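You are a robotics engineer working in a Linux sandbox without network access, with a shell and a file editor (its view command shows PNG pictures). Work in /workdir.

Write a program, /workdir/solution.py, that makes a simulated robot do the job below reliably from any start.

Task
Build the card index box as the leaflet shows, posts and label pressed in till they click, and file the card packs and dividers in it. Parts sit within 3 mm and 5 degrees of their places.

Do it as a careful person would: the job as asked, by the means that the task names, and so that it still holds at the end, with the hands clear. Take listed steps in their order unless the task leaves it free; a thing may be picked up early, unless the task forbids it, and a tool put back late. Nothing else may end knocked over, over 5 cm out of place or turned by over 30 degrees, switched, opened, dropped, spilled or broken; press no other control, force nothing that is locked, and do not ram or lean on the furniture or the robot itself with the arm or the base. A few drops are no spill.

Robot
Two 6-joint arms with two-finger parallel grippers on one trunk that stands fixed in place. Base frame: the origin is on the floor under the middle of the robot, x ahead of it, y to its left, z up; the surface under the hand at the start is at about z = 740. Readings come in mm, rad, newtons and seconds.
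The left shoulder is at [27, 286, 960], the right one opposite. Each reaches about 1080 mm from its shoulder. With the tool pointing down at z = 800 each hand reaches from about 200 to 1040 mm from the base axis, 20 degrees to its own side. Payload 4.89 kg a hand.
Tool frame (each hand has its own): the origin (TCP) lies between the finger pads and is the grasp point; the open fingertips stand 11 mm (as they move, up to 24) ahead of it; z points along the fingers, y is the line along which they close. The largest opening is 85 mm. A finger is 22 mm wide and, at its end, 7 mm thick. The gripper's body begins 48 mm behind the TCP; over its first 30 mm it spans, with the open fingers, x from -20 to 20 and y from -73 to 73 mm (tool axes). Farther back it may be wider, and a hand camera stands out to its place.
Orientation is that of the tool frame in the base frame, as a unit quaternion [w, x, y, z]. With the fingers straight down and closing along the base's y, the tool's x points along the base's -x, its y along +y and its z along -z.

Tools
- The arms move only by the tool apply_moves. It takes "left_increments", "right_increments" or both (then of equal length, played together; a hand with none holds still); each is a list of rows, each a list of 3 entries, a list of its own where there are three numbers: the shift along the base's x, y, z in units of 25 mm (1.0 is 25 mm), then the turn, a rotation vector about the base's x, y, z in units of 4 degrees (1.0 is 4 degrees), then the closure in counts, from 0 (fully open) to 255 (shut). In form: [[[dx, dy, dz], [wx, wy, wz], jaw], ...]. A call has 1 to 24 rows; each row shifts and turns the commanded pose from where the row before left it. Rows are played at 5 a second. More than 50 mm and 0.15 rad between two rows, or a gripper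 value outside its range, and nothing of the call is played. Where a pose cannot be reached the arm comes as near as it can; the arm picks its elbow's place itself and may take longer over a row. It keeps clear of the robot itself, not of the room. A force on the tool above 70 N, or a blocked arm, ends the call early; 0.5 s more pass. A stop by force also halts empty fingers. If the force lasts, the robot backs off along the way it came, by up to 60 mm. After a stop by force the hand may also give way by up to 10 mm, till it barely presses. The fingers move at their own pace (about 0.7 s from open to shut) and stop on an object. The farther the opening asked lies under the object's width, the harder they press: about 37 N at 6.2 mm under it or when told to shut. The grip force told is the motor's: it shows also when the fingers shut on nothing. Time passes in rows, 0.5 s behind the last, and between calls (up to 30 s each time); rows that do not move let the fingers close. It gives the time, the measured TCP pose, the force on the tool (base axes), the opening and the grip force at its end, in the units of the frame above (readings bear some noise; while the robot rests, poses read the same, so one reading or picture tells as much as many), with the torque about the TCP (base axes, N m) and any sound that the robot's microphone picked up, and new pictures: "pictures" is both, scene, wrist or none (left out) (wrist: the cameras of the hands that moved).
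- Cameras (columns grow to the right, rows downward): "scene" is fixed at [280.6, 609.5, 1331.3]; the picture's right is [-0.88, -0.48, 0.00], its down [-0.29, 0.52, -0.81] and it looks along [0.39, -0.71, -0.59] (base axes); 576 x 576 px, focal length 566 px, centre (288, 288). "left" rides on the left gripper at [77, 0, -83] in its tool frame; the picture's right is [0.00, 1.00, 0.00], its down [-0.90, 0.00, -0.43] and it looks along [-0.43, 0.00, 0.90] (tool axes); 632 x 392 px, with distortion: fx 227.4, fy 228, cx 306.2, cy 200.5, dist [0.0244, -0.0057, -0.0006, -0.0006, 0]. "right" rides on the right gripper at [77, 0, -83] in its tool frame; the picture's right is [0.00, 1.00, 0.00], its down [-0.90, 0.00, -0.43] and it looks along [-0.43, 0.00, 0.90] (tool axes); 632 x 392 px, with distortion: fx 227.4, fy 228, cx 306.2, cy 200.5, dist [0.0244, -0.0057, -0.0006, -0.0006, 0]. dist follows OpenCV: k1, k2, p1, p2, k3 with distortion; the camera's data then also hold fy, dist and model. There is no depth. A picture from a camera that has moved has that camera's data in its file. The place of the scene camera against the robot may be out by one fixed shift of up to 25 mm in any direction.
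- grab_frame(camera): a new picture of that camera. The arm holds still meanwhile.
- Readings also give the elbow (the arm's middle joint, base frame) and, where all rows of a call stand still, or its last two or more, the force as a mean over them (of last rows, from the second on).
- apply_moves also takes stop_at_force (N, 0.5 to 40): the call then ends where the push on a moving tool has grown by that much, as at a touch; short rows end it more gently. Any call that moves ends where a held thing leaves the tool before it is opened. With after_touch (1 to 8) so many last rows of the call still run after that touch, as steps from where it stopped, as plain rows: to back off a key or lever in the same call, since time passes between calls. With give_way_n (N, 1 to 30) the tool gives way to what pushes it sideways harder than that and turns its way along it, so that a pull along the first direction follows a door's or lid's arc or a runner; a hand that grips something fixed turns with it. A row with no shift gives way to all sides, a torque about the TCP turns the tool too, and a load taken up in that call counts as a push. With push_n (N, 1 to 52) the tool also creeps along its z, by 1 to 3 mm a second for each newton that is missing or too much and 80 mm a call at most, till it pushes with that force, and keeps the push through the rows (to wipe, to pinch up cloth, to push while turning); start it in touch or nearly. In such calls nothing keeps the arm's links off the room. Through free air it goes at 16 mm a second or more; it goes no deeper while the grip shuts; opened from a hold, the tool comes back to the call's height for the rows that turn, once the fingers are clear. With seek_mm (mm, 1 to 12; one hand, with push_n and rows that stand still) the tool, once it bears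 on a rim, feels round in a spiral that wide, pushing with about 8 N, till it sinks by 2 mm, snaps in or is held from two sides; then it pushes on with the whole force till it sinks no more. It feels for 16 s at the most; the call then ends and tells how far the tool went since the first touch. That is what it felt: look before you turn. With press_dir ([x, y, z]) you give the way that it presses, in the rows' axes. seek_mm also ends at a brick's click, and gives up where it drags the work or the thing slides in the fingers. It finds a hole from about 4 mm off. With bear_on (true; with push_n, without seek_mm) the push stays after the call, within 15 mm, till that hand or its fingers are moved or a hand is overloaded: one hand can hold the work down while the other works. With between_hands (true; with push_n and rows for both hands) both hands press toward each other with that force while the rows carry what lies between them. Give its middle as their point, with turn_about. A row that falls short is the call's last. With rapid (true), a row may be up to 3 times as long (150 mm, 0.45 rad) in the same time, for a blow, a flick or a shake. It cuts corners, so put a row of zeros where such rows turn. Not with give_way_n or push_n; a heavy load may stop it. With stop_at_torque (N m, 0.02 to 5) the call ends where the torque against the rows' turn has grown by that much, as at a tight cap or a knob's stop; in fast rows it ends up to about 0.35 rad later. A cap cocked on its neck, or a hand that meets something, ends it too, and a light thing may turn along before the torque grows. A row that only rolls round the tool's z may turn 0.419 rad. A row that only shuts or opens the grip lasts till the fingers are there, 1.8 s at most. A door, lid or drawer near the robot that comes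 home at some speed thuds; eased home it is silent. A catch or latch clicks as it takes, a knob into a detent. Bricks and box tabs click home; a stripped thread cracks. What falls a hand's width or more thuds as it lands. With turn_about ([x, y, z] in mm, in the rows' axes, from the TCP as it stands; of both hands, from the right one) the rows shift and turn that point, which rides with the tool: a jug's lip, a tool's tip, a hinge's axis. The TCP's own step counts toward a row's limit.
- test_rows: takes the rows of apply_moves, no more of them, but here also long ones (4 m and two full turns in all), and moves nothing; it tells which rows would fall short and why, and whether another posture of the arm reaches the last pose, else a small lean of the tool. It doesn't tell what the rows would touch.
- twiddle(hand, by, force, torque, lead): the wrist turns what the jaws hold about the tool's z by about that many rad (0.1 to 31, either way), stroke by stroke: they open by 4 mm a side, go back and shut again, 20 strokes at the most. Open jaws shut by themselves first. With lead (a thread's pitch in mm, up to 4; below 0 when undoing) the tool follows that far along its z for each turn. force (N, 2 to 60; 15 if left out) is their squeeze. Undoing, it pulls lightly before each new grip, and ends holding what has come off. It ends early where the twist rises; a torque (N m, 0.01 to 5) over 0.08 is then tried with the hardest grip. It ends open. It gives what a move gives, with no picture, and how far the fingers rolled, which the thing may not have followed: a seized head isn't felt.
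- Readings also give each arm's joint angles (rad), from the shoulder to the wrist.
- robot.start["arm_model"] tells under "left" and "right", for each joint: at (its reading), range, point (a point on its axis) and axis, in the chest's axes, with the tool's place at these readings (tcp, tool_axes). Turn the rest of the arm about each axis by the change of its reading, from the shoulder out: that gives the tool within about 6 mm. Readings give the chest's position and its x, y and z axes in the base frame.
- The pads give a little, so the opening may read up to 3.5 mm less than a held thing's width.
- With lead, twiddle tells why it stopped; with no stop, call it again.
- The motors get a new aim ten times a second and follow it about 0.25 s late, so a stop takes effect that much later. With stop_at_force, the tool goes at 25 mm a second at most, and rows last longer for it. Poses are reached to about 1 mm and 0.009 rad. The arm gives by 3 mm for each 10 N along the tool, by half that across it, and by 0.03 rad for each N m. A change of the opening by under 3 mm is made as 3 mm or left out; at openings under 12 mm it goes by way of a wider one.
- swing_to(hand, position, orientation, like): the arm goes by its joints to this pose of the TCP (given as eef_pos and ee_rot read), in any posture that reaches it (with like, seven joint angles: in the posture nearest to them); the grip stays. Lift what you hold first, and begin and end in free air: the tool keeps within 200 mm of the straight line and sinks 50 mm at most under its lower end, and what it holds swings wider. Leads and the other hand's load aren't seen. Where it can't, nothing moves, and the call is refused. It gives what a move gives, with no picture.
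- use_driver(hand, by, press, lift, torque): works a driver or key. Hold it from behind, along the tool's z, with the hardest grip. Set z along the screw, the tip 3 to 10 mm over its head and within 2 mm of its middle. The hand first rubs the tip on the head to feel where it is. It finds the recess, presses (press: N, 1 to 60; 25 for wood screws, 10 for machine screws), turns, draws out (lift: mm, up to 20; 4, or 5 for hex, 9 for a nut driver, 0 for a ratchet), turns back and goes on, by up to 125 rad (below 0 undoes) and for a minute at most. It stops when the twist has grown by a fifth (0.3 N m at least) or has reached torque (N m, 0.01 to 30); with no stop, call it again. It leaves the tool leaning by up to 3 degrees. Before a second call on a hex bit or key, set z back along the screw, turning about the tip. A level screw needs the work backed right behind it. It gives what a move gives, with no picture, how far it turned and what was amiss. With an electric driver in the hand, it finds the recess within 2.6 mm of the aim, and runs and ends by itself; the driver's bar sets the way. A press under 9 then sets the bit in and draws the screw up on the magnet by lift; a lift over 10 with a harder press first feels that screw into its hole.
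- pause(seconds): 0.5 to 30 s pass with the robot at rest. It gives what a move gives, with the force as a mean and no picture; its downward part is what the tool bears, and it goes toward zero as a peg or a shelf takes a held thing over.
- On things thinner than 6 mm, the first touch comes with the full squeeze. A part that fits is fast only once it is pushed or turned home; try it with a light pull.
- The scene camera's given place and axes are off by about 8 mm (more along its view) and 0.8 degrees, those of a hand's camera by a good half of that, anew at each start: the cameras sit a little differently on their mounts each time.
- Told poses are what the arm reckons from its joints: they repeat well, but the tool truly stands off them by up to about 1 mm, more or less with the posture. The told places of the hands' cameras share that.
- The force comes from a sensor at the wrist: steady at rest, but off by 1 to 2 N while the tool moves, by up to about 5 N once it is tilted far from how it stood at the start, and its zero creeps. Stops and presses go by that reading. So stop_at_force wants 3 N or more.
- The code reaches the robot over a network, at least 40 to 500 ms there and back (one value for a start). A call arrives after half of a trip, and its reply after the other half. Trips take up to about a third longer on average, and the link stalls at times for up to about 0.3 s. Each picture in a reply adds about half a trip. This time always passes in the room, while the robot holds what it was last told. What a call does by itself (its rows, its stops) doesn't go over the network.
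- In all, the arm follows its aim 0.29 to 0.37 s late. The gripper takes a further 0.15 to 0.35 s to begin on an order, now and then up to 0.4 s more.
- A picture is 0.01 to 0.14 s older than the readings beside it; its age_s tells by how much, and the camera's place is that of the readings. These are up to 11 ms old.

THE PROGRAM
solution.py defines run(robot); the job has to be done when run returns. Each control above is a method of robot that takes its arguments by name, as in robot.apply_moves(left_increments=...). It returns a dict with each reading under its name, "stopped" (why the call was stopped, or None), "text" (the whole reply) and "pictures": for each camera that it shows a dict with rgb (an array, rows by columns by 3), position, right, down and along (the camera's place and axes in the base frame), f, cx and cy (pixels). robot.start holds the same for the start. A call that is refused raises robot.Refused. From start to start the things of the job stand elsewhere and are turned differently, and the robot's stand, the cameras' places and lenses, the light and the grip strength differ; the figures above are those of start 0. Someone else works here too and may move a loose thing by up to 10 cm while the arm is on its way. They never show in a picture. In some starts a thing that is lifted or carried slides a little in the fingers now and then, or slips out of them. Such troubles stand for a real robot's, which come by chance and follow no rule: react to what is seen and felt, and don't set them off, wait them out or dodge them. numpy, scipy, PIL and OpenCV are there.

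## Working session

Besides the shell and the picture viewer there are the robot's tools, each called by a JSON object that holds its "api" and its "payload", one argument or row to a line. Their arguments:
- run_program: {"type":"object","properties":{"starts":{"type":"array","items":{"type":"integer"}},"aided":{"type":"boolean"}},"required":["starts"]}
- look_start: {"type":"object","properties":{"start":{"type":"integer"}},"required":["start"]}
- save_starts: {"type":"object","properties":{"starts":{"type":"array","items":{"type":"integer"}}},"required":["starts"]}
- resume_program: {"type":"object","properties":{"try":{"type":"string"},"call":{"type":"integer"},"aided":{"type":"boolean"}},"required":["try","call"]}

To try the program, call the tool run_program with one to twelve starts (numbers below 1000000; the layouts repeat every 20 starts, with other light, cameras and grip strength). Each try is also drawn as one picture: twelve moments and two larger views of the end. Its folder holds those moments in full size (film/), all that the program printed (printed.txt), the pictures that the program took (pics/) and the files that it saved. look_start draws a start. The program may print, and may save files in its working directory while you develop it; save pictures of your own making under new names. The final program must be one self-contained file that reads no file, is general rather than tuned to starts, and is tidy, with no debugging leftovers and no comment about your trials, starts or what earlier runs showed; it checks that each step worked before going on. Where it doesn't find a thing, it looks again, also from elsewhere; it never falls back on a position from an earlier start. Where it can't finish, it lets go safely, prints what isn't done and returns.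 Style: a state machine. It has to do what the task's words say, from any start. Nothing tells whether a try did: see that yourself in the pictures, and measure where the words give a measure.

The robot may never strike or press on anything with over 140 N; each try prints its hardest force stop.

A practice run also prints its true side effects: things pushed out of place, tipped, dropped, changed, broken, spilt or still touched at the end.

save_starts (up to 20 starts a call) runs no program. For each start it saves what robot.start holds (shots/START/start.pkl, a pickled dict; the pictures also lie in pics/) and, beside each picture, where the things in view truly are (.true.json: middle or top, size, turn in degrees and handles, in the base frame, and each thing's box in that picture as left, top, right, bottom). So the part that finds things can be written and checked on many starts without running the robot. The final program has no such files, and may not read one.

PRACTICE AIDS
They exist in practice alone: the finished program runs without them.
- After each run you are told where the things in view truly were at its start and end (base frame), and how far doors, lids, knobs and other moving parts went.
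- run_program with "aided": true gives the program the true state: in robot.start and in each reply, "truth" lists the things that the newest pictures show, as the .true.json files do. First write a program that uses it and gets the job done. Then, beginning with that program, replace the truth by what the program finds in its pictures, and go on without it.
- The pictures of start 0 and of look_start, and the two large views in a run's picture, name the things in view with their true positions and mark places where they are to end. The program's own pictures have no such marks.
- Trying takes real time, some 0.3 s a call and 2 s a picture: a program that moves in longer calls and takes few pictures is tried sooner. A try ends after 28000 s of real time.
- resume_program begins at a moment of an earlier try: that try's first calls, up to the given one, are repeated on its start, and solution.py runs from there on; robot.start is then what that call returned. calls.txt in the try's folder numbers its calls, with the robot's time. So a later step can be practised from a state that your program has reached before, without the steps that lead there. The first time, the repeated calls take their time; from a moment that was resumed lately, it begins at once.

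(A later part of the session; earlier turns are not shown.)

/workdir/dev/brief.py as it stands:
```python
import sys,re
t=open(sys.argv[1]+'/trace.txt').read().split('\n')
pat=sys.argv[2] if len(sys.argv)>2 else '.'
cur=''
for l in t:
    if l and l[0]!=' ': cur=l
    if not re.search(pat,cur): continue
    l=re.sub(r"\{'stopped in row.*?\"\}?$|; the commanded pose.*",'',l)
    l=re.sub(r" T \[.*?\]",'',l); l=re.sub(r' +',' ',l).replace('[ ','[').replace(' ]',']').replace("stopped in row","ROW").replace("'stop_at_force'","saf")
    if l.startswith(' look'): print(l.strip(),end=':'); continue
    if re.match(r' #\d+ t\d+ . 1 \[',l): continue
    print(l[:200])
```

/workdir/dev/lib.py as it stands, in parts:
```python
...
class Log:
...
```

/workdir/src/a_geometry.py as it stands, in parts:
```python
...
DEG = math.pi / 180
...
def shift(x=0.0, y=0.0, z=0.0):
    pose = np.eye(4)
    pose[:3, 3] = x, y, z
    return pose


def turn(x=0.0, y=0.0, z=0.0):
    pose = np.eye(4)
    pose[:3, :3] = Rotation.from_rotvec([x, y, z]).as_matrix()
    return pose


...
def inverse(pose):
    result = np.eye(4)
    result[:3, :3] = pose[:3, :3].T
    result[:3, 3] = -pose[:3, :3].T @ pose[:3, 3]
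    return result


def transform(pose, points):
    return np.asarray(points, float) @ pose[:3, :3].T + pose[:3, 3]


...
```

{"api": "run_program", "payload": {
  "starts": [6,7,8,9,10,11],
  "aided": true
}}

```text
start 6: the program crashed; ended at 192 s after 86 calls; force stops 0; side effects: none; picture: runs/015_start6/film.png
truly, at the start (base frame, mm): index box base middle [614.0, 23.0, 748.0], turned -155.0 degrees; short box panel middle [522.0, 255.0, 775.0], turned -90.0 degrees; long box panel middle [564.0, 255.0, 775.0], turned -90.0 degrees; short box panel middle [606.0, 255.0, 775.0], turned -90.0 degrees; red divider middle [645.0, 255.0, 795.0], turned -90.0 degrees; blue divider middle [687.0, 255.0, 795.0], turned -90.0 degrees; green divider middle [729.0, 255.0, 795.0], turned -90.0 degrees; pink card pack middle [716.0, -190.0, 784.0], turned -78.0 degrees; blue card pack middle [662.0, -202.0, 784.0], turned -78.0 degrees; green card pack middle [680.0, -320.0, 778.0], turned -3.0 degrees; grooved corner post middle [532.0, -162.0, 780.0], turned -78.0 degrees; grooved corner post middle [542.0, -205.0, 780.0], turned -78.0 degrees; grooved corner post middle [551.0, -248.0, 780.0], turned -78.0 degrees; grooved corner post middle [560.0, -291.0, 780.0], turned -78.0 degrees; brass label holder middle [489.0, -238.0, 763.0], turned -78.0 degrees; panel rack middle [605.0, 255.0, 749.0], turned -90.0 degrees
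truly, at the end (base frame, mm): index box base middle [614.0, 23.0, 748.0], turned -155.0 degrees; long box panel middle [480.0, 255.0, 775.0], turned -90.0 degrees; short box panel middle [522.0, 255.0, 775.0], turned -90.0 degrees; long box panel middle [564.0, 255.0, 775.0], turned -90.0 degrees; short box panel middle [606.0, 255.0, 775.0], turned -90.0 degrees; red divider middle [645.0, 255.0, 795.0], turned -90.0 degrees; blue divider middle [687.0, 255.0, 795.0], turned -90.0 degrees; green divider middle [729.0, 255.0, 795.0], turned -90.0 degrees; pink card pack middle [716.0, -190.0, 784.0], turned -78.0 degrees; blue card pack middle [662.0, -202.0, 784.0], turned -78.0 degrees; green card pack middle [680.0, -320.0, 778.0], turned -3.0 degrees; grooved corner post middle [711.0, -8.0, 782.0], turned -155.0 degrees; grooved corner post middle [576.0, -72.0, 782.0], turned -155.0 degrees; grooved corner post middle [551.0, -248.0, 780.0], turned -78.0 degrees; grooved corner post middle [560.0, -291.0, 780.0], turned -78.0 degrees; brass label holder middle [489.0, -238.0, 763.0], turned -78.0 degrees
cpu 8 s, 86 calls, 24 looks
Traceback (most recent call last):
  File "solution.py", line 1130, in run
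    _DEV(job) if '_DEV' in globals() else job.run()
                                          ~~~~~~~^^
  File "solution.py", line 741, in run
    state = getattr(self, state.name.lower())()
  File "solution.py", line 1116, in g
    _p('  -> truth', _truth(self.part), 'base', _truth(self.base))
                     ~~~~~~^^^^^^^^^^^
  File "solution.py", line 1121, in _truth
    T = [t for t in _LOG[-1]['truth'] if sorted(t['size']) == sorted(b.shape.size.tolist())]
                                                ~^^^^^^^^
KeyError: 'size'

start 7: the program ran to its end; ended at 80 s after 50 calls; force stops 0; side effects: none; picture: runs/015_start7/film.png
truly, at the start (base frame, mm): index box base middle [717.0, -81.0, 748.0], turned -117.0 degrees; long box panel middle [580.0, 155.0, 775.0], turned -90.0 degrees; short box panel middle [622.0, 155.0, 775.0], turned -90.0 degrees; long box panel middle [664.0, 155.0, 775.0], turned -90.0 degrees; short box panel middle [706.0, 155.0, 775.0], turned -90.0 degrees; red divider middle [745.0, 155.0, 795.0], turned -90.0 degrees; blue divider middle [787.0, 155.0, 795.0], turned -90.0 degrees; green divider middle [829.0, 155.0, 795.0], turned -90.0 degrees; pink card pack middle [819.0, -315.0, 784.0], turned -90.0 degrees; blue card pack middle [763.0, -315.0, 784.0], turned -90.0 degrees; green card pack middle [707.0, -315.0, 784.0], turned -90.0 degrees; grooved corner post middle [645.0, -249.0, 780.0], turned -90.0 degrees; grooved corner post middle [645.0, -293.0, 780.0], turned -90.0 degrees; grooved corner post middle [645.0, -337.0, 780.0], turned -90.0 degrees; grooved corner post middle [645.0, -381.0, 780.0], turned -90.0 degrees; brass label holder middle [587.0, -315.0, 763.0],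 turned -90.0 degrees
truly, at the end (base frame, mm): index box base middle [717.0, -81.0, 748.0], turned -117.0 degrees; long box panel middle [580.0, 155.0, 775.0], turned -90.0 degrees; short box panel middle [622.0, 155.0, 775.0], turned -90.0 degrees; long box panel middle [664.0, 155.0, 775.0], turned -90.0 degrees; short box panel middle [706.0, 155.0, 775.0], turned -90.0 degrees; red divider middle [745.0, 155.0, 795.0], turned -90.0 degrees; blue divider middle [787.0, 155.0, 795.0], turned -90.0 degrees; green divider middle [829.0, 155.0, 795.0], turned -90.0 degrees; pink card pack middle [819.0, -315.0, 784.0], turned -90.0 degrees; blue card pack middle [763.0, -315.0, 784.0], turned -90.0 degrees; green card pack middle [707.0, -315.0, 784.0], turned -90.0 degrees; grooved corner post middle [645.0, -249.0, 780.0], turned -90.0 degrees; grooved corner post middle [645.0, -293.0, 780.0], turned -90.0 degrees; grooved corner post middle [645.0, -337.0, 780.0], turned -90.0 degrees; grooved corner post middle [645.0, -381.0, 780.0], turned -90.0 degrees; brass label holder middle [587.0, -315.0, 763.0], turned -90.0 degrees
Stopped: the base was not found.
cpu 11 s, 50 calls, 22 looks

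start 8: the program ran to its end; ended at 561 s after 286 calls; force stops 0; side effects: index side is still touched; picture: runs/015_start8/film.png
truly, at the start (base frame, mm): index box base middle [628.0, 9.0, 748.0], turned -101.0 degrees; long box panel middle [543.0, 258.0, 775.0], turned -90.0 degrees; short box panel middle [585.0, 258.0, 775.0], turned -90.0 degrees; long box panel middle [627.0, 258.0, 775.0], turned -90.0 degrees; short box panel middle [669.0, 258.0, 775.0], turned -90.0 degrees; red divider middle [707.0, 258.0, 795.0], turned -90.0 degrees; blue divider middle [750.0, 258.0, 795.0], turned -90.0 degrees; green divider middle [792.0, 258.0, 795.0], turned -90.0 degrees; pink card pack middle [769.0, -215.0, 784.0], turned -90.0 degrees; blue card pack middle [713.0, -215.0, 784.0], turned -90.0 degrees; green card pack middle [657.0, -215.0, 784.0], turned -90.0 degrees; grooved corner post middle [595.0, -149.0, 780.0], turned -90.0 degrees; grooved corner post middle [595.0, -193.0, 780.0], turned -90.0 degrees; grooved corner post middle [595.0, -237.0, 780.0], turned -90.0 degrees; grooved corner post middle [595.0, -281.0, 780.0], turned -90.0 degrees; brass label holder middle [537.0, -215.0, 763.0], turned -90.0 degrees
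truly, at the end (base frame, mm): index box base middle [627.0, 9.0, 748.0], turned -101.0 degrees; long box panel middle [696.0, -4.0, 785.0], turned -101.0 degrees; short box panel middle [649.0, 81.0, 785.0], turned -11.0 degrees; long box panel middle [574.0, 19.0, 785.0], turned -101.0 degrees; short box panel middle [620.0, -65.0, 852.0], turned 169.0 degrees; red divider middle [707.0, 258.0, 795.0], turned -90.0 degrees; blue divider middle [749.0, 258.0, 795.0], turned -90.0 degrees; green divider middle [791.0, 258.0, 795.0], turned -90.0 degrees; pink card pack middle [769.0, -215.0, 784.0], turned -90.0 degrees; blue card pack middle [713.0, -215.0, 784.0], turned -90.0 degrees; green card pack middle [657.0, -215.0, 784.0], turned -90.0 degrees; grooved corner post middle [710.0, 70.0, 782.0], turned -101.0 degrees; grooved corner post middle [682.0, -77.0, 782.0], turned -101.0 degrees; grooved corner post middle [588.0, 93.0, 782.0], turned -101.0 degrees; grooved corner post middle [560.0, -54.0, 782.0], turned -101.0 degrees; brass label holder middle [554.0, 23.0, 765.0], turned -101.0 degrees
Stopped: the right panel does not go in.
cpu 16 s, 286 calls, 56 looks

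start 9: the program ran to its end; ended at 897 s after 424 calls; force stops 0; side effects: none; picture: runs/015_start9/film.png
truly, at the start (base frame, mm): index box base middle [634.0, -2.0, 748.0], turned -99.0 degrees; long box panel middle [530.0, 255.0, 775.0], turned -90.0 degrees; short box panel middle [572.0, 255.0, 775.0], turned -90.0 degrees; long box panel middle [614.0, 255.0, 775.0], turned -90.0 degrees; short box panel middle [656.0, 255.0, 775.0], turned -90.0 degrees; red divider middle [695.0, 255.0, 795.0], turned -90.0 degrees; blue divider middle [737.0, 255.0, 795.0], turned -90.0 degrees; green divider middle [779.0, 255.0, 795.0], turned -90.0 degrees; pink card pack middle [769.0, -215.0, 784.0], turned -90.0 degrees; blue card pack middle [713.0, -215.0, 784.0], turned -90.0 degrees; green card pack middle [657.0, -215.0, 784.0], turned -90.0 degrees; grooved corner post middle [595.0, -149.0, 780.0], turned -90.0 degrees; grooved corner post middle [595.0, -193.0, 780.0], turned -90.0 degrees; grooved corner post middle [595.0, -237.0, 780.0], turned -90.0 degrees; grooved corner post middle [595.0, -281.0, 780.0], turned -90.0 degrees; brass label holder middle [537.0, -215.0, 763.0], turned -90.0 degrees
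truly, at the end (base frame, mm): index box base middle [635.0, -5.0, 748.0], turned -97.0 degrees; long box panel middle [704.0, -14.0, 785.0], turned -97.0 degrees; short box panel middle [652.0, 69.0, 785.0], turned -8.0 degrees; long box panel middle [581.0, 2.0, 785.0], turned -97.0 degrees; short box panel middle [633.0, -80.0, 785.0], turned 172.0 degrees; red divider middle [588.0, 2.0, 797.0], turned -97.0 degrees; blue divider middle [633.0, -5.0, 797.0], turned -97.0 degrees; green divider middle [668.0, -9.0, 797.0], turned -97.0 degrees; pink card pack middle [611.0, -1.0, 790.0], turned -98.0 degrees; blue card pack middle [648.0, -6.0, 790.0], turned -97.0 degrees; green card pack middle [683.0, -10.0, 790.0], turned -97.0 degrees; grooved corner post middle [714.0, 61.0, 782.0], turned -97.0 degrees; grooved corner post middle [695.0, -88.0, 782.0], turned -97.0 degrees; grooved corner post middle [591.0, 77.0, 782.0], turned -97.0 degrees; grooved corner post middle [572.0, -72.0, 782.0], turned -97.0 degrees; brass label holder middle [561.0, 5.0, 765.0], turned -97.0 degrees
cpu 21 s, 424 calls, 77 looks

start 10: the program ran to its end; ended at 141 s after 84 calls; force stops 0; side effects: none; picture: runs/015_start10/film.png
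truly, at the start (base frame, mm): index box base middle [681.0, -61.0, 748.0], turned -94.0 degrees; long box panel middle [580.0, 205.0, 775.0], turned -90.0 degrees; short box panel middle [622.0, 205.0, 775.0], turned -90.0 degrees; long box panel middle [664.0, 205.0, 775.0], turned -90.0 degrees; short box panel middle [706.0, 205.0, 775.0], turned -90.0 degrees; red divider middle [745.0, 205.0, 795.0], turned -90.0 degrees; blue divider middle [787.0, 205.0, 795.0], turned -90.0 degrees; green divider middle [829.0, 205.0, 795.0], turned -90.0 degrees; pink card pack middle [819.0, -265.0, 784.0], turned -90.0 degrees; blue card pack middle [763.0, -265.0, 784.0], turned -90.0 degrees; green card pack middle [707.0, -265.0, 784.0], turned -90.0 degrees; grooved corner post middle [645.0, -199.0, 780.0], turned -90.0 degrees; grooved corner post middle [645.0, -243.0, 780.0], turned -90.0 degrees; grooved corner post middle [645.0, -287.0, 780.0], turned -90.0 degrees; grooved corner post middle [645.0, -331.0, 780.0], turned -90.0 degrees; brass label holder middle [587.0, -265.0, 763.0], turned -90.0 degrees
truly, at the end (base frame, mm): index box base middle [681.0, -61.0, 748.0], turned -94.0 degrees; long box panel middle [580.0, 205.0, 775.0], turned -90.0 degrees; short box panel middle [622.0, 205.0, 775.0], turned -90.0 degrees; long box panel middle [664.0, 205.0, 775.0], turned -90.0 degrees; short box panel middle [706.0, 205.0, 775.0], turned -90.0 degrees; red divider middle [745.0, 205.0, 795.0], turned -90.0 degrees; blue divider middle [787.0, 205.0, 795.0], turned -90.0 degrees; green divider middle [829.0, 205.0, 795.0], turned -90.0 degrees; pink card pack middle [819.0, -265.0, 784.0], turned -90.0 degrees; blue card pack middle [763.0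, -265.0, 784.0], turned -90.0 degrees; green card pack middle [707.0, -265.0, 784.0], turned -90.0 degrees; grooved corner post middle [645.0, -199.0, 780.0], turned -90.0 degrees; grooved corner post middle [645.0, -243.0, 780.0], turned -90.0 degrees; grooved corner post middle [645.0, -287.0, 780.0], turned -90.0 degrees; brass label holder middle [587.0, -265.0, 763.0], turned -90.0 degrees; card rack middle [705.0, -265.0, 747.0], turned -90.0 degrees
Stopped: the post 1 does not click.
cpu 8 s, 84 calls, 24 looks

start 11: the program ran to its end; ended at 232 s after 115 calls; force stops 0; side effects: none; picture: runs/015_start11/film.png
truly, at the start (base frame, mm): index box base middle [669.0, 14.0, 748.0], turned 178.0 degrees; long box panel middle [530.0, 255.0, 775.0], turned -90.0 degrees; short box panel middle [572.0, 255.0, 775.0], turned -90.0 degrees; long box panel middle [614.0, 255.0, 775.0], turned -90.0 degrees; short box panel middle [656.0, 255.0, 775.0], turned -90.0 degrees; red divider middle [695.0, 255.0, 795.0], turned -90.0 degrees; blue divider middle [737.0, 255.0, 795.0], turned -90.0 degrees; green divider middle [779.0, 255.0, 795.0], turned -90.0 degrees; pink card pack middle [769.0, -215.0, 784.0], turned -90.0 degrees; blue card pack middle [713.0, -215.0, 784.0], turned -90.0 degrees; green card pack middle [657.0, -215.0, 784.0], turned -90.0 degrees; grooved corner post middle [595.0, -149.0, 780.0], turned -90.0 degrees; grooved corner post middle [595.0, -193.0, 780.0], turned -90.0 degrees; grooved corner post middle [595.0, -237.0, 780.0], turned -90.0 degrees; grooved corner post middle [595.0, -281.0, 780.0], turned -90.0 degrees; brass label holder middle [537.0, -215.0, 763.0], turned -90.0 degrees
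truly, at the end (base frame, mm): index box base middle [669.0, 14.0, 748.0], turned 178.0 degrees; long box panel middle [530.0, 255.0, 775.0], turned -90.0 degrees; short box panel middle [572.0, 255.0, 775.0], turned -90.0 degrees; long box panel middle [614.0, 255.0, 775.0], turned -90.0 degrees; short box panel middle [656.0, 255.0, 775.0], turned -90.0 degrees; red divider middle [695.0, 255.0, 795.0], turned -90.0 degrees; blue divider middle [737.0, 255.0, 795.0], turned -90.0 degrees; green divider middle [779.0, 255.0, 795.0], turned -90.0 degrees; pink card pack middle [769.0, -215.0, 784.0], turned -90.0 degrees; blue card pack middle [713.0, -215.0, 784.0], turned -90.0 degrees; green card pack middle [657.0, -215.0, 784.0], turned -90.0 degrees; grooved corner post middle [742.0, -57.0, 782.0], turned 178.0 degrees; grooved corner post middle [592.0, -53.0, 782.0], turned 179.0 degrees; grooved corner post middle [745.0, 67.0, 782.0], turned 178.0 degrees; grooved corner post middle [595.0, -281.0, 780.0], turned -90.0 degrees; brass label holder middle [537.0, -215.0, 763.0], turned -90.0 degrees
Stopped: the right arm was stopped on its way.
cpu 8 s, 115 calls, 28 looks
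```

```bash
cd /workdir/dev; python3 - <<'E'
from lib import *
for run in ('012_start3','015_start9','012_start0','012_start1','013_start5'):
    g=Log(run); last={}
    for i,e in enumerate(g.L):
        T=e['truth'] or []; b=[t for t in T if 'base' in t['name']]
        if not b: continue
        B=shift(*b[0]['centre'])@turn(z=b[0]['yaw']*DEG)
        for t in T:
            if 'divider' in t['name'] and 'size' in t:
                l=transform(inverse(B),t['centre'])
                if abs(l[0])<5 and l[2]<51:
                    k=(round(l[1]/2),t['tilt'])
                    if last.get(t['name'])!=k: print(run,i,e['part'],'|',t['name'],l.round(1),t['tilt'])
                    last[t['name']]=k
g=Log('015_start6'); print([t for t in g.L[-1]['truth'] if 'size' not in t]); print(g.L[-1]['truth'][0])
print({(t['name'],t['tilt']) for t in g.L[0]['truth']})
E
```

```text
012_start3 61 green divider | green divider [ 0.1 31.2 49. ] 2
012_start3 76 blue divider | blue divider [ 0.2 -2.8 49. ] 4
012_start3 85 red divider | red divider [  0.6 -47.5  49. ] 6
015_start9 59 green divider | green divider [ 0.7 27.3 49. ] 2
015_start9 63 blue pack | green divider [-0.1 33.2 49. ] 5
015_start9 67 blue divider | blue divider [  0.3 -11.   49. ] 6
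015_start9 72 pink pack | blue divider [ 0.2 -2.  49. ] 5
015_start9 76 red divider | red divider [ -1.2 -47.5  49. ] 6
012_start0 61 green divider | green divider [-0.3 24.8 49. ] 6
012_start1 64 green divider | green divider [ 0.3 25.  49. ] 6
013_start5 39 blue divider | green divider [ 0.2 27.5 49. ] 2
013_start5 42 blue divider | green divider [ 0.7 24.3 49. ] 6
013_start5 45 blue divider | green divider [-0.2 25.7 49. ] 6
[{'name': 'teal t-shirt', 'centre': [683.0, -580.0, 770.0], 'corners': [[590.0, -485.0, 755.0], [673.0, -686.0, 753.0], [796.0, -616.0, 746.0], [684.0, -480.0, 749.0]], 'top_z': 828.0, 'own_corners': [[606.0, -559.0, 742.0], [672.0, -609.0, 745.0], [671.0, -666.0, 741.0], [628.0, -491.0, 741.0]], 'lies_open': 0.18, 'neck': [782.0, -605.0, 749.0]}]
{'name': 'index box base', 'centre': [614.0, 23.0, 748.0], 'size': [178.0, 167.0, 16.0], 'yaw': -155.0, 'tilt': 0, 'foot_top_z': [740.0, 756.0]}
{('short box panel', 2), ('grooved corner post', 0), ('brass label holder', 0), ('long box panel', 2), ('index box base', 0), ('green card pack', 0), ('pink card pack', 0), ('green divider', 2), ('red divider', 2), ('blue divider', 2), ('blue card pack', 0), ('long box panel', 3)}
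```

View /workdir/runs/015_start9/film.png

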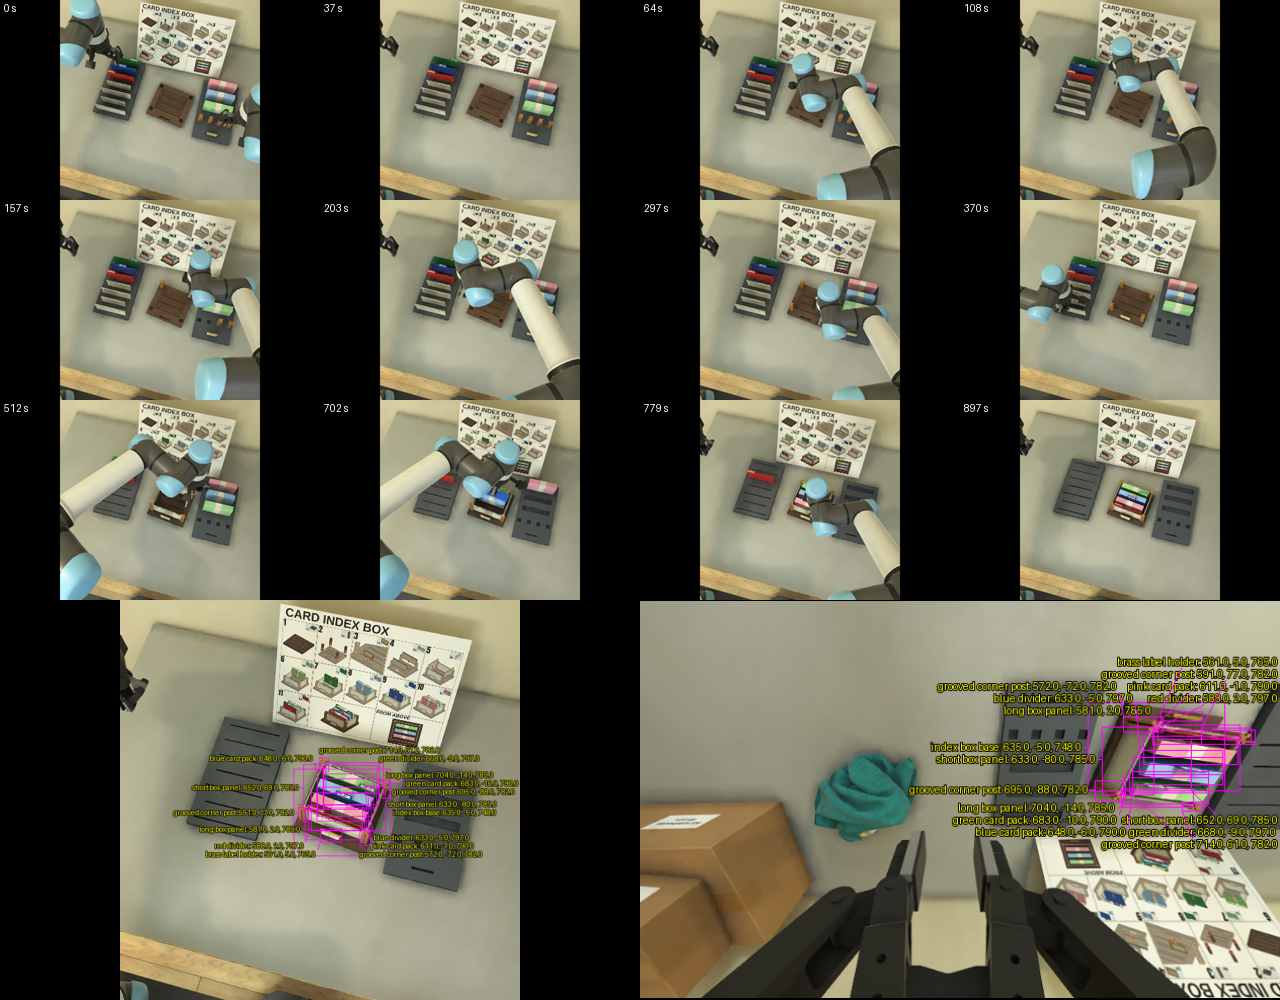

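```bash
cd /workdir; sed -i "s/if sorted(t\['size'\])/if sorted(t.get('size', []))/" dev/hook.py dev/ev.py; python3 dev/brief.py runs/015_start10 'post 1' | cut -c1-170 | head -40; echo; python3 dev/brief.py runs/015_start11 'post 4' | cut -c1-220; tail -25 runs/015_start11/texts.txt | cut -c1-300; echo;  python3 dev/brief.py runs/015_start7 . | grep -v '^ fit' | cut -c1-150 | head -40
```

```text
FIND post 1
 #43 t60 r 6 [631.8 -280.2 1096.4] e [-77.35 -60.95 48.74] F [-0.2 -0.2 -0.2] gap 85.1 0.0 
look 20: fit card rack 9 sup 0.82 [0.44 -1.57 0.41 -0.05 -0.04 -0.02]
 fit card rack 9 sup 0.35 [-10.48 -4.9 6.97 -0.66 1.5 4.46]
 fit card rack 9 sup 0.39 [9.72 -3.92 -0.27 -1.27 0.54 -4.81]
 #45 t64 r 18 [625.6 -267.2 1077.3] e [35.93 -66.26 216.19] F [-0.4 -0.1 -0.4] gap 32.3 0.1 
look 21: fit card rack 9 sup 0.77 [1. 0.61 0.02 -0. 0. -0.08]
 fit post 1 1 sup 0.65 [0.05 -0.18 -0. -0.16 0. 0.14]
 -> truth [-2.9 4.7 -0. -0. 0.] base [-2.1 5.1 -0.1 0.1 0.]
GRASP post 1
 #47 t67 r 12 [625.6 -267.4 1077.4] e [-14.58 -65.47 216.26] F [-0.2 -0.1 -0.1] gap 32.3 0.0 
 #48 t69 r 9 {saf: 8} [625.7 -267.4 1032.7] e [-14.48 -65.47 216.56] F [0.2 0.5 -0.4] gap 32.3 0.0 
 #49 t71 r 4 [625.8 -267.4 1032.6] e [-14.38 -65.47 216.46] F [0.1 0.1 -0.5] gap 0.0 31.3 
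 #50 t73 r 4 [625.6 -267.4 1052.6] e [-14.58 -65.47 216.46] F [0.3 0.1 -0.6] gap 0.0 31.1 
CARRY post 1
 #51 t74 r 11 [625.3 -267.3 1077.3] e [-120.69 -209.16 102.3] F [-0.6 -0.1 -0.3] gap 0.0 31.3 
look 22: fit post 1 1 sup 0.17 [-0.02 1.66 0. 0.34 -0. 0.04]
 fit base 1 sup 0.94 [0.7 0.79 0. -0. 0. 0.01]
 -> truth [40. -20.6 -44.5 76.2 0.] base [-2.8 4.3 -0. 0.1 0.]
ALIGN post 1
 #53 t76 r 24 {saf: 6} [625.4 -267.3 1077.1] e [-121.21 -208.35 24.51] F [0. 0. -0.3] gap 0.0 31.4 
 #54 t77 r 1 {saf: 6} [625.4 -267.3 1077.1] e [-121.21 -208.35 24.51] F [0.1 -0.1 -0.3] gap 0.0 31.1 
look 23: fit post 1 1 sup 0.16 [0.1 -2.82 0.01 -0.69 -0.01 -0.19]
 fit base 1 sup 0.93 [0.02 0.05 0. -0. 0. -0.]
 -> off seat [259.21 -45.37 42.54 -0.67 0.38 -72.3]
 -> truth [40. -15.7 -44.8 76.4 0.] base [-2.8 4.2 -0. 0.1 0.]
INSERT post 1
 #56 t79 r 24 [625.4 -267.3 1077.1] e [-120.84 -208.44 32.52] F [-0.2 -0.2 -0.2] gap 0.0 31.3 
 #57 t80 r 18 [625.4 -267.3 1077.1] e [-120.84 -208.44 32.52] F [-0.3 0.1 -0.1] gap 0.0 31.6 
 #58 t80 r 24 [625.4 -267.3 1077.1] e [40.67 -386.9 66.83] F [-0.2 0.2 -0.3] gap 0.0 31.7 
 #59 t81 r 18 [625.4 -267.3 1077.1] e [40.67 -386.9 66.83] F [-0.4 -0.3 -0.2] gap 0.0 31.5 
 #60 t87 r 24 [498.4 -325. 1057.7] e [132.29 -344.93 84.59] F [0.1 -0.1 0.1] gap 0.0 31.6 
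 #61 t91 r 18 [408.2 -365.7 1040.2] e [42.09 -385.63 67.09] F [0.3 0. -0.7] gap 0.0 31.5 
 #62 t97 r 24 [514.3 -269.7 1042.3] e [-187.62 -595.66 65.05] F [-0.5 -0.1 -0.5] gap 0.0 31.7 
 #63 t100 r 24 [575.4 -213.3 1043.9] e [-126.52 -539.26 66.65] F [0. -0.3 0.3] gap 0.0 31.7 
 #64 t101 r 24 [575.4 -213.4 1043.9] e [-126.52 -539.36 66.65] F [-0.2 -0.4 -0.1] gap 0.0 31.7 
 #65 t102 r 5 [575.4 -213.4 1043.9] e [-126.52 -539.36 66.65] F [-0.3 -0.4 0.1] gap 0.0 31.5 
 #66 t103 r 24 [575.4 -213.4 1043.9] e [-295.14 -693.08 66.2] F [-0.1 -0.5 0.1] gap 0.0 31.0 
 #67 t104 r 16 [575.4 -213.4 1043.9] e [-295.14 -693.08 66.2] F [-0.3 -0.5 -0.2] gap 0.0 31.7 
 #68 t105 r 24 [575.4 -213.4 1043.9] e [-463.75 -846.8 65.76] F [0. -0.3 0.] gap 0.0 30.9 

FIND post 4
 #109 t223 r 20 [545.4 -280.8 861.8] e [0.28 -0.46 0.7] F [0.4 0.1 0.6] gap 32.0 0.1 
look 27: fit card rack 6 sup 0.86 [0.09 0.26 0.03 0. -0. -0.01]
 fit post 4 1 sup 0.85 [-0.12 0.28 -0. 0.22 0. -0.26]
 -> truth [0.7 -0.5 -0. 0.2 0.] base [0.1 0.8 0. -0.4 0.]
GRASP post 4
 #111 t225 r 2 [595.5 -279.8 860.8] e [-0.16 0.47 -0.34] F [-0.4 0.6 0.4] gap 32.0 0.0 
 #112 t228 r 9 {saf: 8} [595.5 -280.3 815.8] e [-0.16 -0.03 -0.34] F [0.4 0.6 0.4] gap 32.0 0.0 
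 #113 t230 r 4 [595.5 -280.3 815.9] e [-0.16 -0.03 -0.24] F [0.5 0.6 0.6] gap 16.0 34.9 
 #114 t231 r 4 [595.2 -280.1 835.5] e [-0.46 0.17 -0.64] F [-0.1 0.3 0.4] gap 16.0 34.8 
CARRY post 4
 #115 t232 r 19 [595. -280.1 959.] e [-0.68 -351.66 -16.] F [0.4 0.8 0.] gap 0.0 28.6 ROW 4 (right hand): the held thing left the tool; {'ROW 4 (right hand)': 'the held thing left the tool

right joints allow a turn about the tool's z of: [4.538, -1.396]
chest position: [0.0, -0.1, 960.0]
chest axes: [[1.0, 0.0, 0.0], [0.0, 1.0, 0.0], [0.0, 0.0, 1.0]]
#115
time_s: 232.4
left_eef_pos: [599.1, 401.3, 1119.8]
left_ee_rot: [0.003, -0.001, 1.0, -0.001]
left_wrist_force: [0.2, -0.2, -0.3]
left_ft_torque: [0.01, 0.03, 0.0]
left_finger_gap: 85.3
left_gripper_force: 0.1
left_joint angles: [-0.218, 0.07, 0.0, 1.559, 1.634, 1.567, -0.215]
left_elbow: [91.1, 420.0, 1384.1]
right_eef_pos: [595.0, -280.1, 959.0]
right_ee_rot: [0.004, -0.707, 0.707, 0.0]
right_wrist_force: [0.4, 0.8, 0.0]
right_ft_torque: [-0.13, 0.07, -0.02]
right_finger_gap: 0.0
right_gripper_force: 28.6
right_joint angles: [0.009, 0.201, 0.0, 1.836, 2.04, 1.566, -1.562]
right_elbow: [144.8, -412.0, 1376.0]
right joints allow a turn about the tool's z of: [4.538, -1.396]
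chest position: [0.0, -0.1, 960.0]
chest axes: [[1.0, 0.0, 0.0], [0.0, 1.0, 0.0], [0.0, 0.0, 1.0]]
stopped in row 4 (right hand): the held thing left the tool; the commanded pose is now the measured one

CALIBRATE 
 #1 t2 r 6 [600.1 -400.2 1120.3] e [0.1 -0.2 0.3] F [-0.5 0. -0.6] gap 85.0 0.2 
 #2 t4 l 8 [707.8 0.4 1042.6] e [0.28 -0.4 -0.52] F [-0.2 0.4 0.] gap 85.0 0.2 
look 0: fit base 1 sup 0.66 [0.31 13.03 -3.65 -0.07 -0.17 -0.43]
 #4 t9 l 8 [756.2 -83.7 858.4] e [1.26 -0.46 -0.65] F [-0.2 1.1 0.9] gap 85.0 0.0 
look 1: fit base 1 sup 0.99 [-1.4 0.75 -3.74 -0.08 0.03 0.01]
 mount [0. 1.54 -3.25 -0.05 -0.05 -0.02] z 739.9 misfit 0.01
 #6 t14 l 13 [724.5 -18.8 839.9] e [0.01 -1.11 0.82] F [0. 1.4 0.1] gap 85.0 0.1 
look 2: fit base 1 sup 0.94 [-3.08 -2.47 -0.59 0.16 0.02 0.02]
 mount [1.26 -0.99 -4.24 -0.11 0.1 -0.28] z 739.9 misfit 0.14
 #8 t16 l 5 [719.4 -62.6 861.6] e [0.41 1.25 0.] F [0. 0.7 0.3] gap 85.0 0.1 
look 3: fit base 1 sup 0.90 [0.05 0.14 -0.18 0.19 0.07 -0.08]
 mount [1.29 -1.14 -4.22 -0.16 0.03 -0.02] z 739.8 misfit 0.16
 #10 t21 l 13 [772. -76.4 841.9] e [-13.61 5.86 3.5] F [-0.4 0.2 0.5] gap 85.0 0.1 
look 4: fit base 1 sup 0.93 [-0.03 0.35 -0.23 0.11 0.09 0.]
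 mount [1.26 -1.22 -4.12 -0.14 0.04 -0.03] z 739.7 misfit 0.19
 #12 t26 l 16 [718.7 -100.4 861.] e [0.55 -0.42 -0.64] F [0.4 0.9 -1.6] gap 85.0 0.0 
look 5: fit base 1 sup 0.94 [0.02 0.05 -0.3 0.09 -0.01 -0.02]
 mount [1.27 -1.15 -4.05 -0.11 0.03 -0.01] z 739.6 misfit 0.20
 #14 t29 l 5 [720. -144.6 840.8] e [-2.54 5.65 2.42] F [0.2 0.4 0.7] gap 85.0 0.0 
look 6: fit base 1 sup 0.93 [0.1 0.09 -0.32 0.09 -0. 0.02]
 mount [1.27 -1.13 -4.04 -0.1 0.02 -0.02] z 739.6 misfit 0.20
 #16 t31 l 21 [718.5 -143.2 863.4] e [118.5 -543.2 -256.6] F [0. -0.5 -0.2] gap 85.0 0.2 
 #17 t33 r 14 [635.9 -266.4 1094.4] e [-72.61 -266.01 51.39] F [0.1 -0.3 -0.2] gap 85.0 0.0 
look 7: fit base 1 sup 0.54 [4.89 14.53 1.67 0.12 -0.08 -0.62]
 #19 t36 r 12 [635.8 -266.7 1094.4] e [-119.36 -184. 235.25] F [0.2 -0.3 -0.1] gap 85.0 0.1 
look 8: fit base 1 sup 0.80 [-0.09 0.06 1.81 0.22 0.15 -0.01]
 mount [0.01 -0.4 0.9 0.25 -0.03 -0.01] z 740.0 misfit 0.00
 #21 t38 r 13 [635.9 -266.7 1094.4] e [-85.89 -252.12 251.04] F [0.3 -0.2 -0.5] gap 85.0 0.0 
look 9: fit base 1 sup 0.81 [0.04 -0.02 0.12 0.04 0.01 0.03]
 mount [0.02 -0.39 0.92 0.27 -0.02 -0.01] z 740.0 misfit 0.09
 #23 t41 r 13 [635.8 -266.7 1094.4] e [-81.27 -199.54 228.63] F [0.2 -0.2 -0.3] gap 85.0 0.1 
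look 10: fit base 1 sup 0.80 [0.08 0. 0.19 0.06 -0.02 -0.01]
 mount [-0.07 -0.39 0.99 0.28 -0.01 -0.] z 740.0 misfit 0.28
 #25 t43 r 9 [635.8 -266.7 1094.4] e [-147.65 -183.92 250.95] F [0. -0.1 -0.4] gap 85.0 0.1 
look 11: fit base 1 sup 0.81 [0.03 0.02 0.14 -0.01 -0.03 0.]
 mount [-0.11 -0.47 1.02 0.27 -0.01 0.] z 740.0 misfit 0.29
 #27 t45 r 13 [635.8 -266.7 1094.4] e [-80.55 -168.88 228.5] F [0.2 -0.4 -0.1] gap 85.0 0.0 
look 12: fit base 1 sup 0.80 [0. 0. 0.01 0.03 -0.03 0.01]
 mount [-0.13 -0.45 1.04 0.27 -0. 0.] z 740.0 misfit 0.27
```

```bash
cd /workdir; awk '/^#14$/,/^#18$/' runs/015_start7/texts.txt | grep -v -E 'force|torque|chest|gap|picture|truth|^ ' | cut -c1-330; echo; awk '/^#43$/,/^#44$/' runs/015_start10/texts.txt | grep -v -E 'force|torque|chest|gap|picture|truth|^ ' | cut -c1-330; python3 dev/brief.py runs/015_start10 CALIB | grep '#' | tail -4 | cut -c1-120
```

```text
#14
time_s: 29.1
left_eef_pos: [720.0, -144.6, 840.8]
left_ee_rot: [-0.095, 0.671, 0.731, 0.087]
left_joint angles: [0.607, 1.356, 0.0, 0.108, 1.299, 1.768, -0.862]
left_elbow: [397.1, 176.9, 1050.0]
left hand out of reach, approached as far as the arm can: row 5 (row 5: joint 3 at its end (1 is at the shoulder); short by 6.0 mm and 0.052 rad)
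right_eef_pos: [599.9, -400.6, 1120.2]
right_ee_rot: [0.0, -0.001, 1.0, -0.001]
right_joint angles: [-0.215, 0.075, 0.0, 1.552, 1.627, 1.573, -0.215]
right_elbow: [93.0, -419.8, 1383.9]
left joints allow a turn about the tool's z of: [2.094, -3.84]
#15
time_s: 30.1
left_eef_pos: [720.1, -144.6, 840.8]
left_ee_rot: [-0.094, 0.671, 0.731, 0.086]
left_joint angles: [0.607, 1.356, 0.0, 0.11, 1.3, 1.768, -0.862]
left_elbow: [397.0, 176.7, 1051.1]
right_eef_pos: [600.1, -400.2, 1120.1]
right_ee_rot: [0.0, -0.001, 1.0, -0.001]
right_joint angles: [-0.213, 0.075, 0.0, 1.55, 1.627, 1.573, -0.215]
right_elbow: [93.0, -419.8, 1383.9]
left joints allow a turn about the tool's z of: [2.094, -3.84]
#16
time_s: 31.2
left_eef_pos: [718.5, -143.2, 863.4]
left_ee_rot: [-0.093, 0.671, 0.731, 0.086]
left_joint angles: [0.607, 1.368, 0.0, 0.026, 1.23, 1.766, -0.862]
left_elbow: [398.0, 176.8, 1045.1]
left hand out of reach, approached as far as the arm can: row 1 (row 1: joint 3 at its end (1 is at the shoulder); short by 12.0 mm and 0.0 rad)
right_eef_pos: [600.0, -400.2, 1120.1]
right_ee_rot: [0.0, -0.001, 1.0, -0.001]
right_joint angles: [-0.213, 0.075, 0.0, 1.552, 1.627, 1.573, -0.215]
right_elbow: [93.0, -419.8, 1383.9]
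left joints allow a turn about the tool's z of: [2.094, -3.84]
#17
time_s: 33.2
left_eef_pos: [718.5, -142.7, 863.1]
left_ee_rot: [-0.094, 0.671, 0.731, 0.086]
left_joint angles: [0.607, 1.372, 0.0, 0.021, 1.225, 1.768, -0.862]
left_elbow: [398.2, 177.1, 1044.0]
right_eef_pos: [635.9, -266.4, 1094.4]
right_ee_rot: [0.0, -0.001, 1.0, -0.002]
right_joint angles: [0.035, 0.216, 0.0, 1.454, 1.67, 1.574, 0.033]
right_elbow: [151.1, -409.9, 1375.1]
right hand out of reach, approached as far as the arm can: row 6 (row 6: the arm would meet the other arm; short by 35.0 mm and 0.0 rad)
right joints allow a turn about the tool's z of: [0.0, -1.571]
#18

#43
time_s: 59.5
left_eef_pos: [685.4, -125.0, 965.8]
left_ee_rot: [-0.114, 0.668, 0.727, 0.107]
left_joint angles: [0.623, 1.241, 0.0, 0.021, 1.058, 1.808, -0.838]
left_elbow: [382.0, 179.1, 1097.0]
right_eef_pos: [631.8, -280.2, 1096.4]
right_ee_rot: [0.0, 0.0, 1.0, 0.0]
right_joint angles: [0.01, 0.197, 0.0, 1.471, 1.669, 1.571, 0.009]
right_elbow: [143.1, -412.2, 1377.1]
right hand out of reach, approached as far as the arm can: row 2 (row 2: the arm would meet the other arm; short by 27.0 mm and 0.0 rad)
right joints allow a turn about the tool's z of: [0.0, -0.349]
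#44
 #35 t51 r 13 [631.8 -280.2 1096.4] e [-44.79 -232.37 226.87] F [-0.2 -0.1 0.] gap 85.1 0.1 
 #37 t53 r 9 [631.8 -280.2 1096.4] e [-112.8 -218.21 249.37] F [0. -0.3 0.] gap 85.1 0.0 
 #39 t55 r 13 [631.8 -280.2 1096.4] e [-45.8 -203.35 227.02] F [0. -0.2 -0.1] gap 85.1 0.1 
 #41 t57 r 13 [631.8 -280.2 1096.4] e [-50.56 -148.86 249.36] F [-0.2 0. 0.] gap 85.1 0.0 
```

View /workdir/runs/015_start7/film.png

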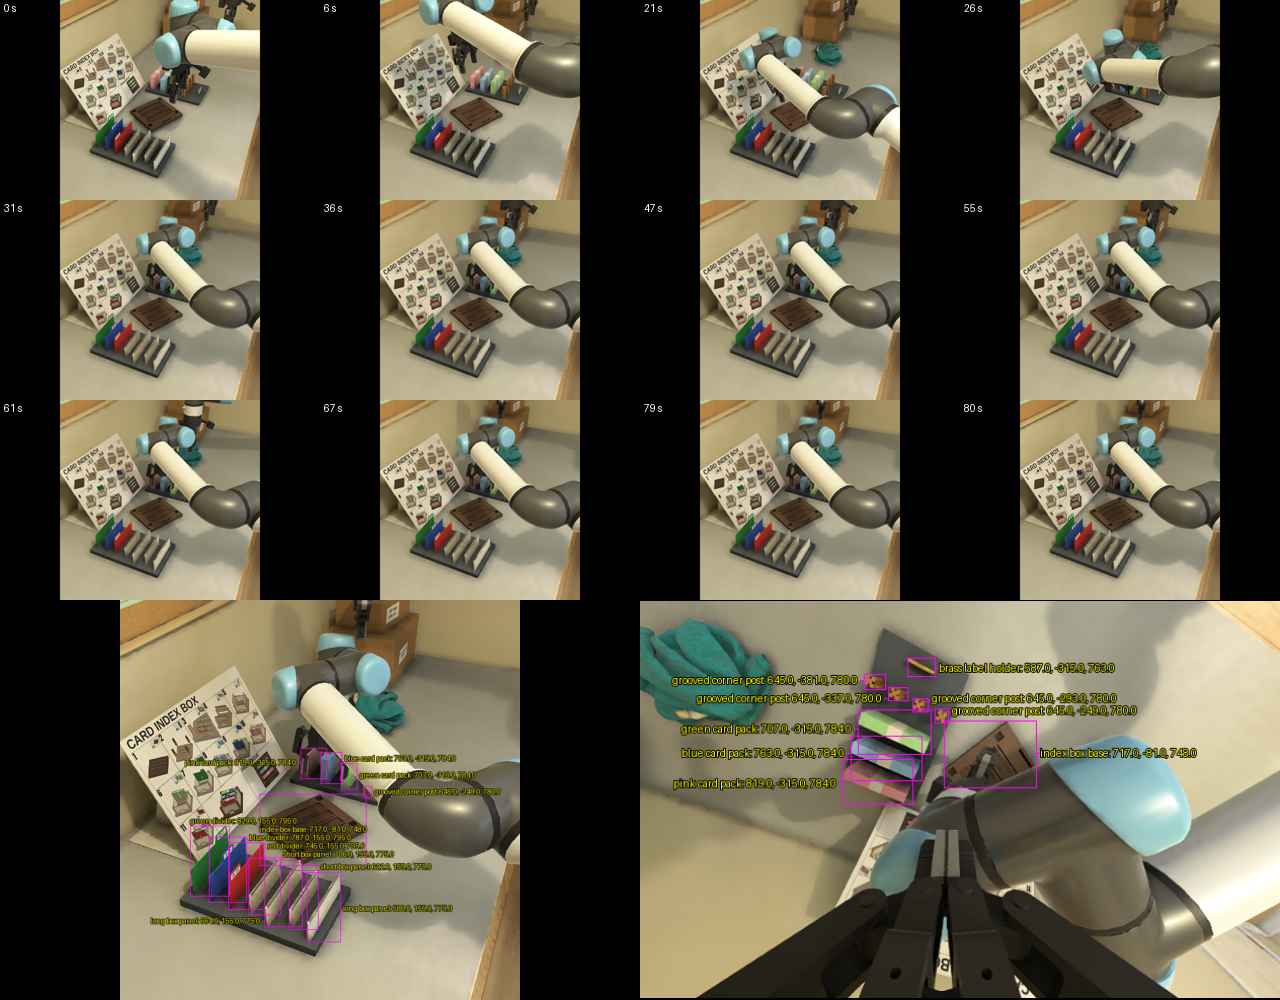

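```bash
cd /workdir; python3 - <<'E'
import pickle,glob,numpy as np
np.set_printoptions(precision=3,suppress=True,linewidth=200)
s=pickle.load(open('shots/0/start.pkl','rb'))
m=s['arm_model']
for side in ('left',):
    print(type(m[side]), m[side].keys() if isinstance(m[side],dict) else '')
    for k,v in m[side].items():
        if isinstance(v,list) and isinstance(v[0],dict):
            for j in v: print(j)
        else: print(k,v)
print([k for k in s if k!='pictures'])
import json
for n in range(20):
    s=pickle.load(open('shots/%d/start.pkl'%n,'rb')); T=json.load(open(glob.glob('shots/%d/pics/*scene.true.json'%n)[0])); T=T if isinstance(T,list) else T['things']
    g=lambda nm:[t for t in T if nm in t['name']][0]
    b=g('base'); print(n,'base',b['centre'][:2],b['yaw'],'gd',g('green divider')['centre'][:2],g('green divider')['yaw'],'pink',g('pink')['centre'][:2],g('pink')['yaw'],'lab',g('label')['centre'][:2],s['chest position'])
E
```

```text
<class 'dict'> dict_keys(['at', 'range', 'point', 'axis', 'slides', 'tcp', 'tool_axes'])
at [0.23998, 0.09146, 0.0, 1.68721, 1.77954, 1.57027, 0.24068]
range [[-2.96706, 2.96706], [-1.65806, 1.95477], [0.0, 0.0], [0.03491, 2.86234], [-1.15192, 4.76475], [-2.96706, 2.96706], [-3.05433, 3.05433]]
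point [[60.0, 420.0, 0.0], [27.2, 286.0, 0.0], [27.2, 286.0, 0.0], [96.0, 404.0, 423.2], [468.6, 312.8, 342.4], [438.4, 189.4, 342.4], [535.6, 165.6, 242.5]]
axis [[0.0, 0.0, -1.0], [0.2377, 0.9713, 0.0], [0.0, 0.0, 0.0], [0.2377, 0.9713, 0.0], [-0.2377, -0.9713, 0.0], [0.9713, -0.2377, 0.001], [-0.0008, 0.0008, 1.0]]
slides [False, False, False, False, False, False, False]
tcp [535.7, 165.5, 100.4]
tool_axes [[-1.0, -0.0007, -0.0008], [-0.0007, 1.0, -0.0008], [0.0008, -0.0008, -1.0]]
['stopped', 'text', 'time_s', 'left_eef_pos', 'left_ee_rot', 'left_wrist_force', 'left_ft_torque', 'left_finger_gap', 'left_gripper_force', 'left_joint angles', 'left_elbow', 'right_eef_pos', 'right_ee_rot', 'right_wrist_force', 'right_ft_torque', 'right_finger_gap', 'right_gripper_force', 'right_joint angles', 'right_elbow', 'chest position', 'chest axes', 'arm_model']
0 base [601.0, 23.0] -134.0 gd [779.0, 255.0] -90.0 pink [769.0, -215.0] -90.0 lab [537.0, -215.0] [0.1, 0.1, 959.9]
1 base [643.0, -7.0] 93.0 gd [779.0, 255.0] -90.0 pink [769.0, -215.0] -90.0 lab [537.0, -215.0] [-0.0, -0.2, 959.8]
2 base [621.0, -85.0] 64.0 gd [729.0, 155.0] -90.0 pink [719.0, -315.0] -90.0 lab [487.0, -315.0] [0.0, 0.0, 959.9]
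3 base [655.0, 27.0] -140.0 gd [779.0, 255.0] -90.0 pink [769.0, -215.0] -90.0 lab [537.0, -215.0] [-0.0, -0.0, 960.2]
4 base [561.0, -41.0] 29.0 gd [730.0, 206.0] -91.0 pink [719.0, -265.0] -90.0 lab [487.0, -265.0] [0.1, 0.0, 959.9]
5 base [663.0, 11.0] -165.0 gd [782.0, 264.0] -89.0 pink [769.0, -215.0] -90.0 lab [537.0, -215.0] [0.0, -0.1, 960.0]
6 base [614.0, 23.0] -155.0 gd [729.0, 255.0] -90.0 pink [716.0, -190.0] -78.0 lab [489.0, -238.0] [-0.3, 0.1, 960.0]
7 base [717.0, -81.0] -117.0 gd [829.0, 155.0] -90.0 pink [819.0, -315.0] -90.0 lab [587.0, -315.0] [0.1, 0.2, 959.9]
8 base [628.0, 9.0] -101.0 gd [792.0, 258.0] -90.0 pink [769.0, -215.0] -90.0 lab [537.0, -215.0] [0.1, 0.0, 960.0]
9 base [634.0, -2.0] -99.0 gd [779.0, 255.0] -90.0 pink [769.0, -215.0] -90.0 lab [537.0, -215.0] [0.0, -0.0, 960.0]
10 base [681.0, -61.0] -94.0 gd [829.0, 205.0] -90.0 pink [819.0, -265.0] -90.0 lab [587.0, -265.0] [-0.1, -0.1, 960.1]
11 base [669.0, 14.0] 178.0 gd [779.0, 255.0] -90.0 pink [769.0, -215.0] -90.0 lab [537.0, -215.0] [0.1, -0.2, 959.9]
12 base [644.0, 3.0] 20.0 gd [779.0, 255.0] -90.0 pink [770.0, -240.0] -95.0 lab [539.0, -220.0] [0.1, -0.2, 960.1]
13 base [577.0, -60.0] -84.0 gd [729.0, 205.0] -90.0 pink [770.0, -334.0] -84.0 lab [487.0, -265.0] [-0.1, 0.0, 960.1]
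14 base [722.0, -4.0] -88.0 gd [879.0, 255.0] -90.0 pink [869.0, -215.0] -90.0 lab [637.0, -215.0] [0.0, 0.2, 960.1]
15 base [662.0, 2.0] 159.0 gd [785.0, 263.0] -88.0 pink [769.0, -215.0] -90.0 lab [537.0, -215.0] [-0.0, 0.1, 959.8]
16 base [665.0, 19.0] -88.0 gd [779.0, 255.0] -90.0 pink [769.0, -215.0] -90.0 lab [537.0, -215.0] [0.1, -0.0, 960.0]
17 base [556.0, -52.0] -8.0 gd [729.0, 205.0] -90.0 pink [719.0, -265.0] -90.0 lab [487.0, -265.0] [0.0, -0.0, 960.0]
18 base [610.0, 23.0] -7.0 gd [785.0, 256.0] -91.0 pink [771.0, -225.0] -93.0 lab [540.0, -214.0] [0.0, -0.1, 959.9]
19 base [732.0, -54.0] -166.0 gd [879.0, 205.0] -90.0 pink [869.0, -265.0] -90.0 lab [637.0, -265.0] [0.1, 0.0, 959.9]
```

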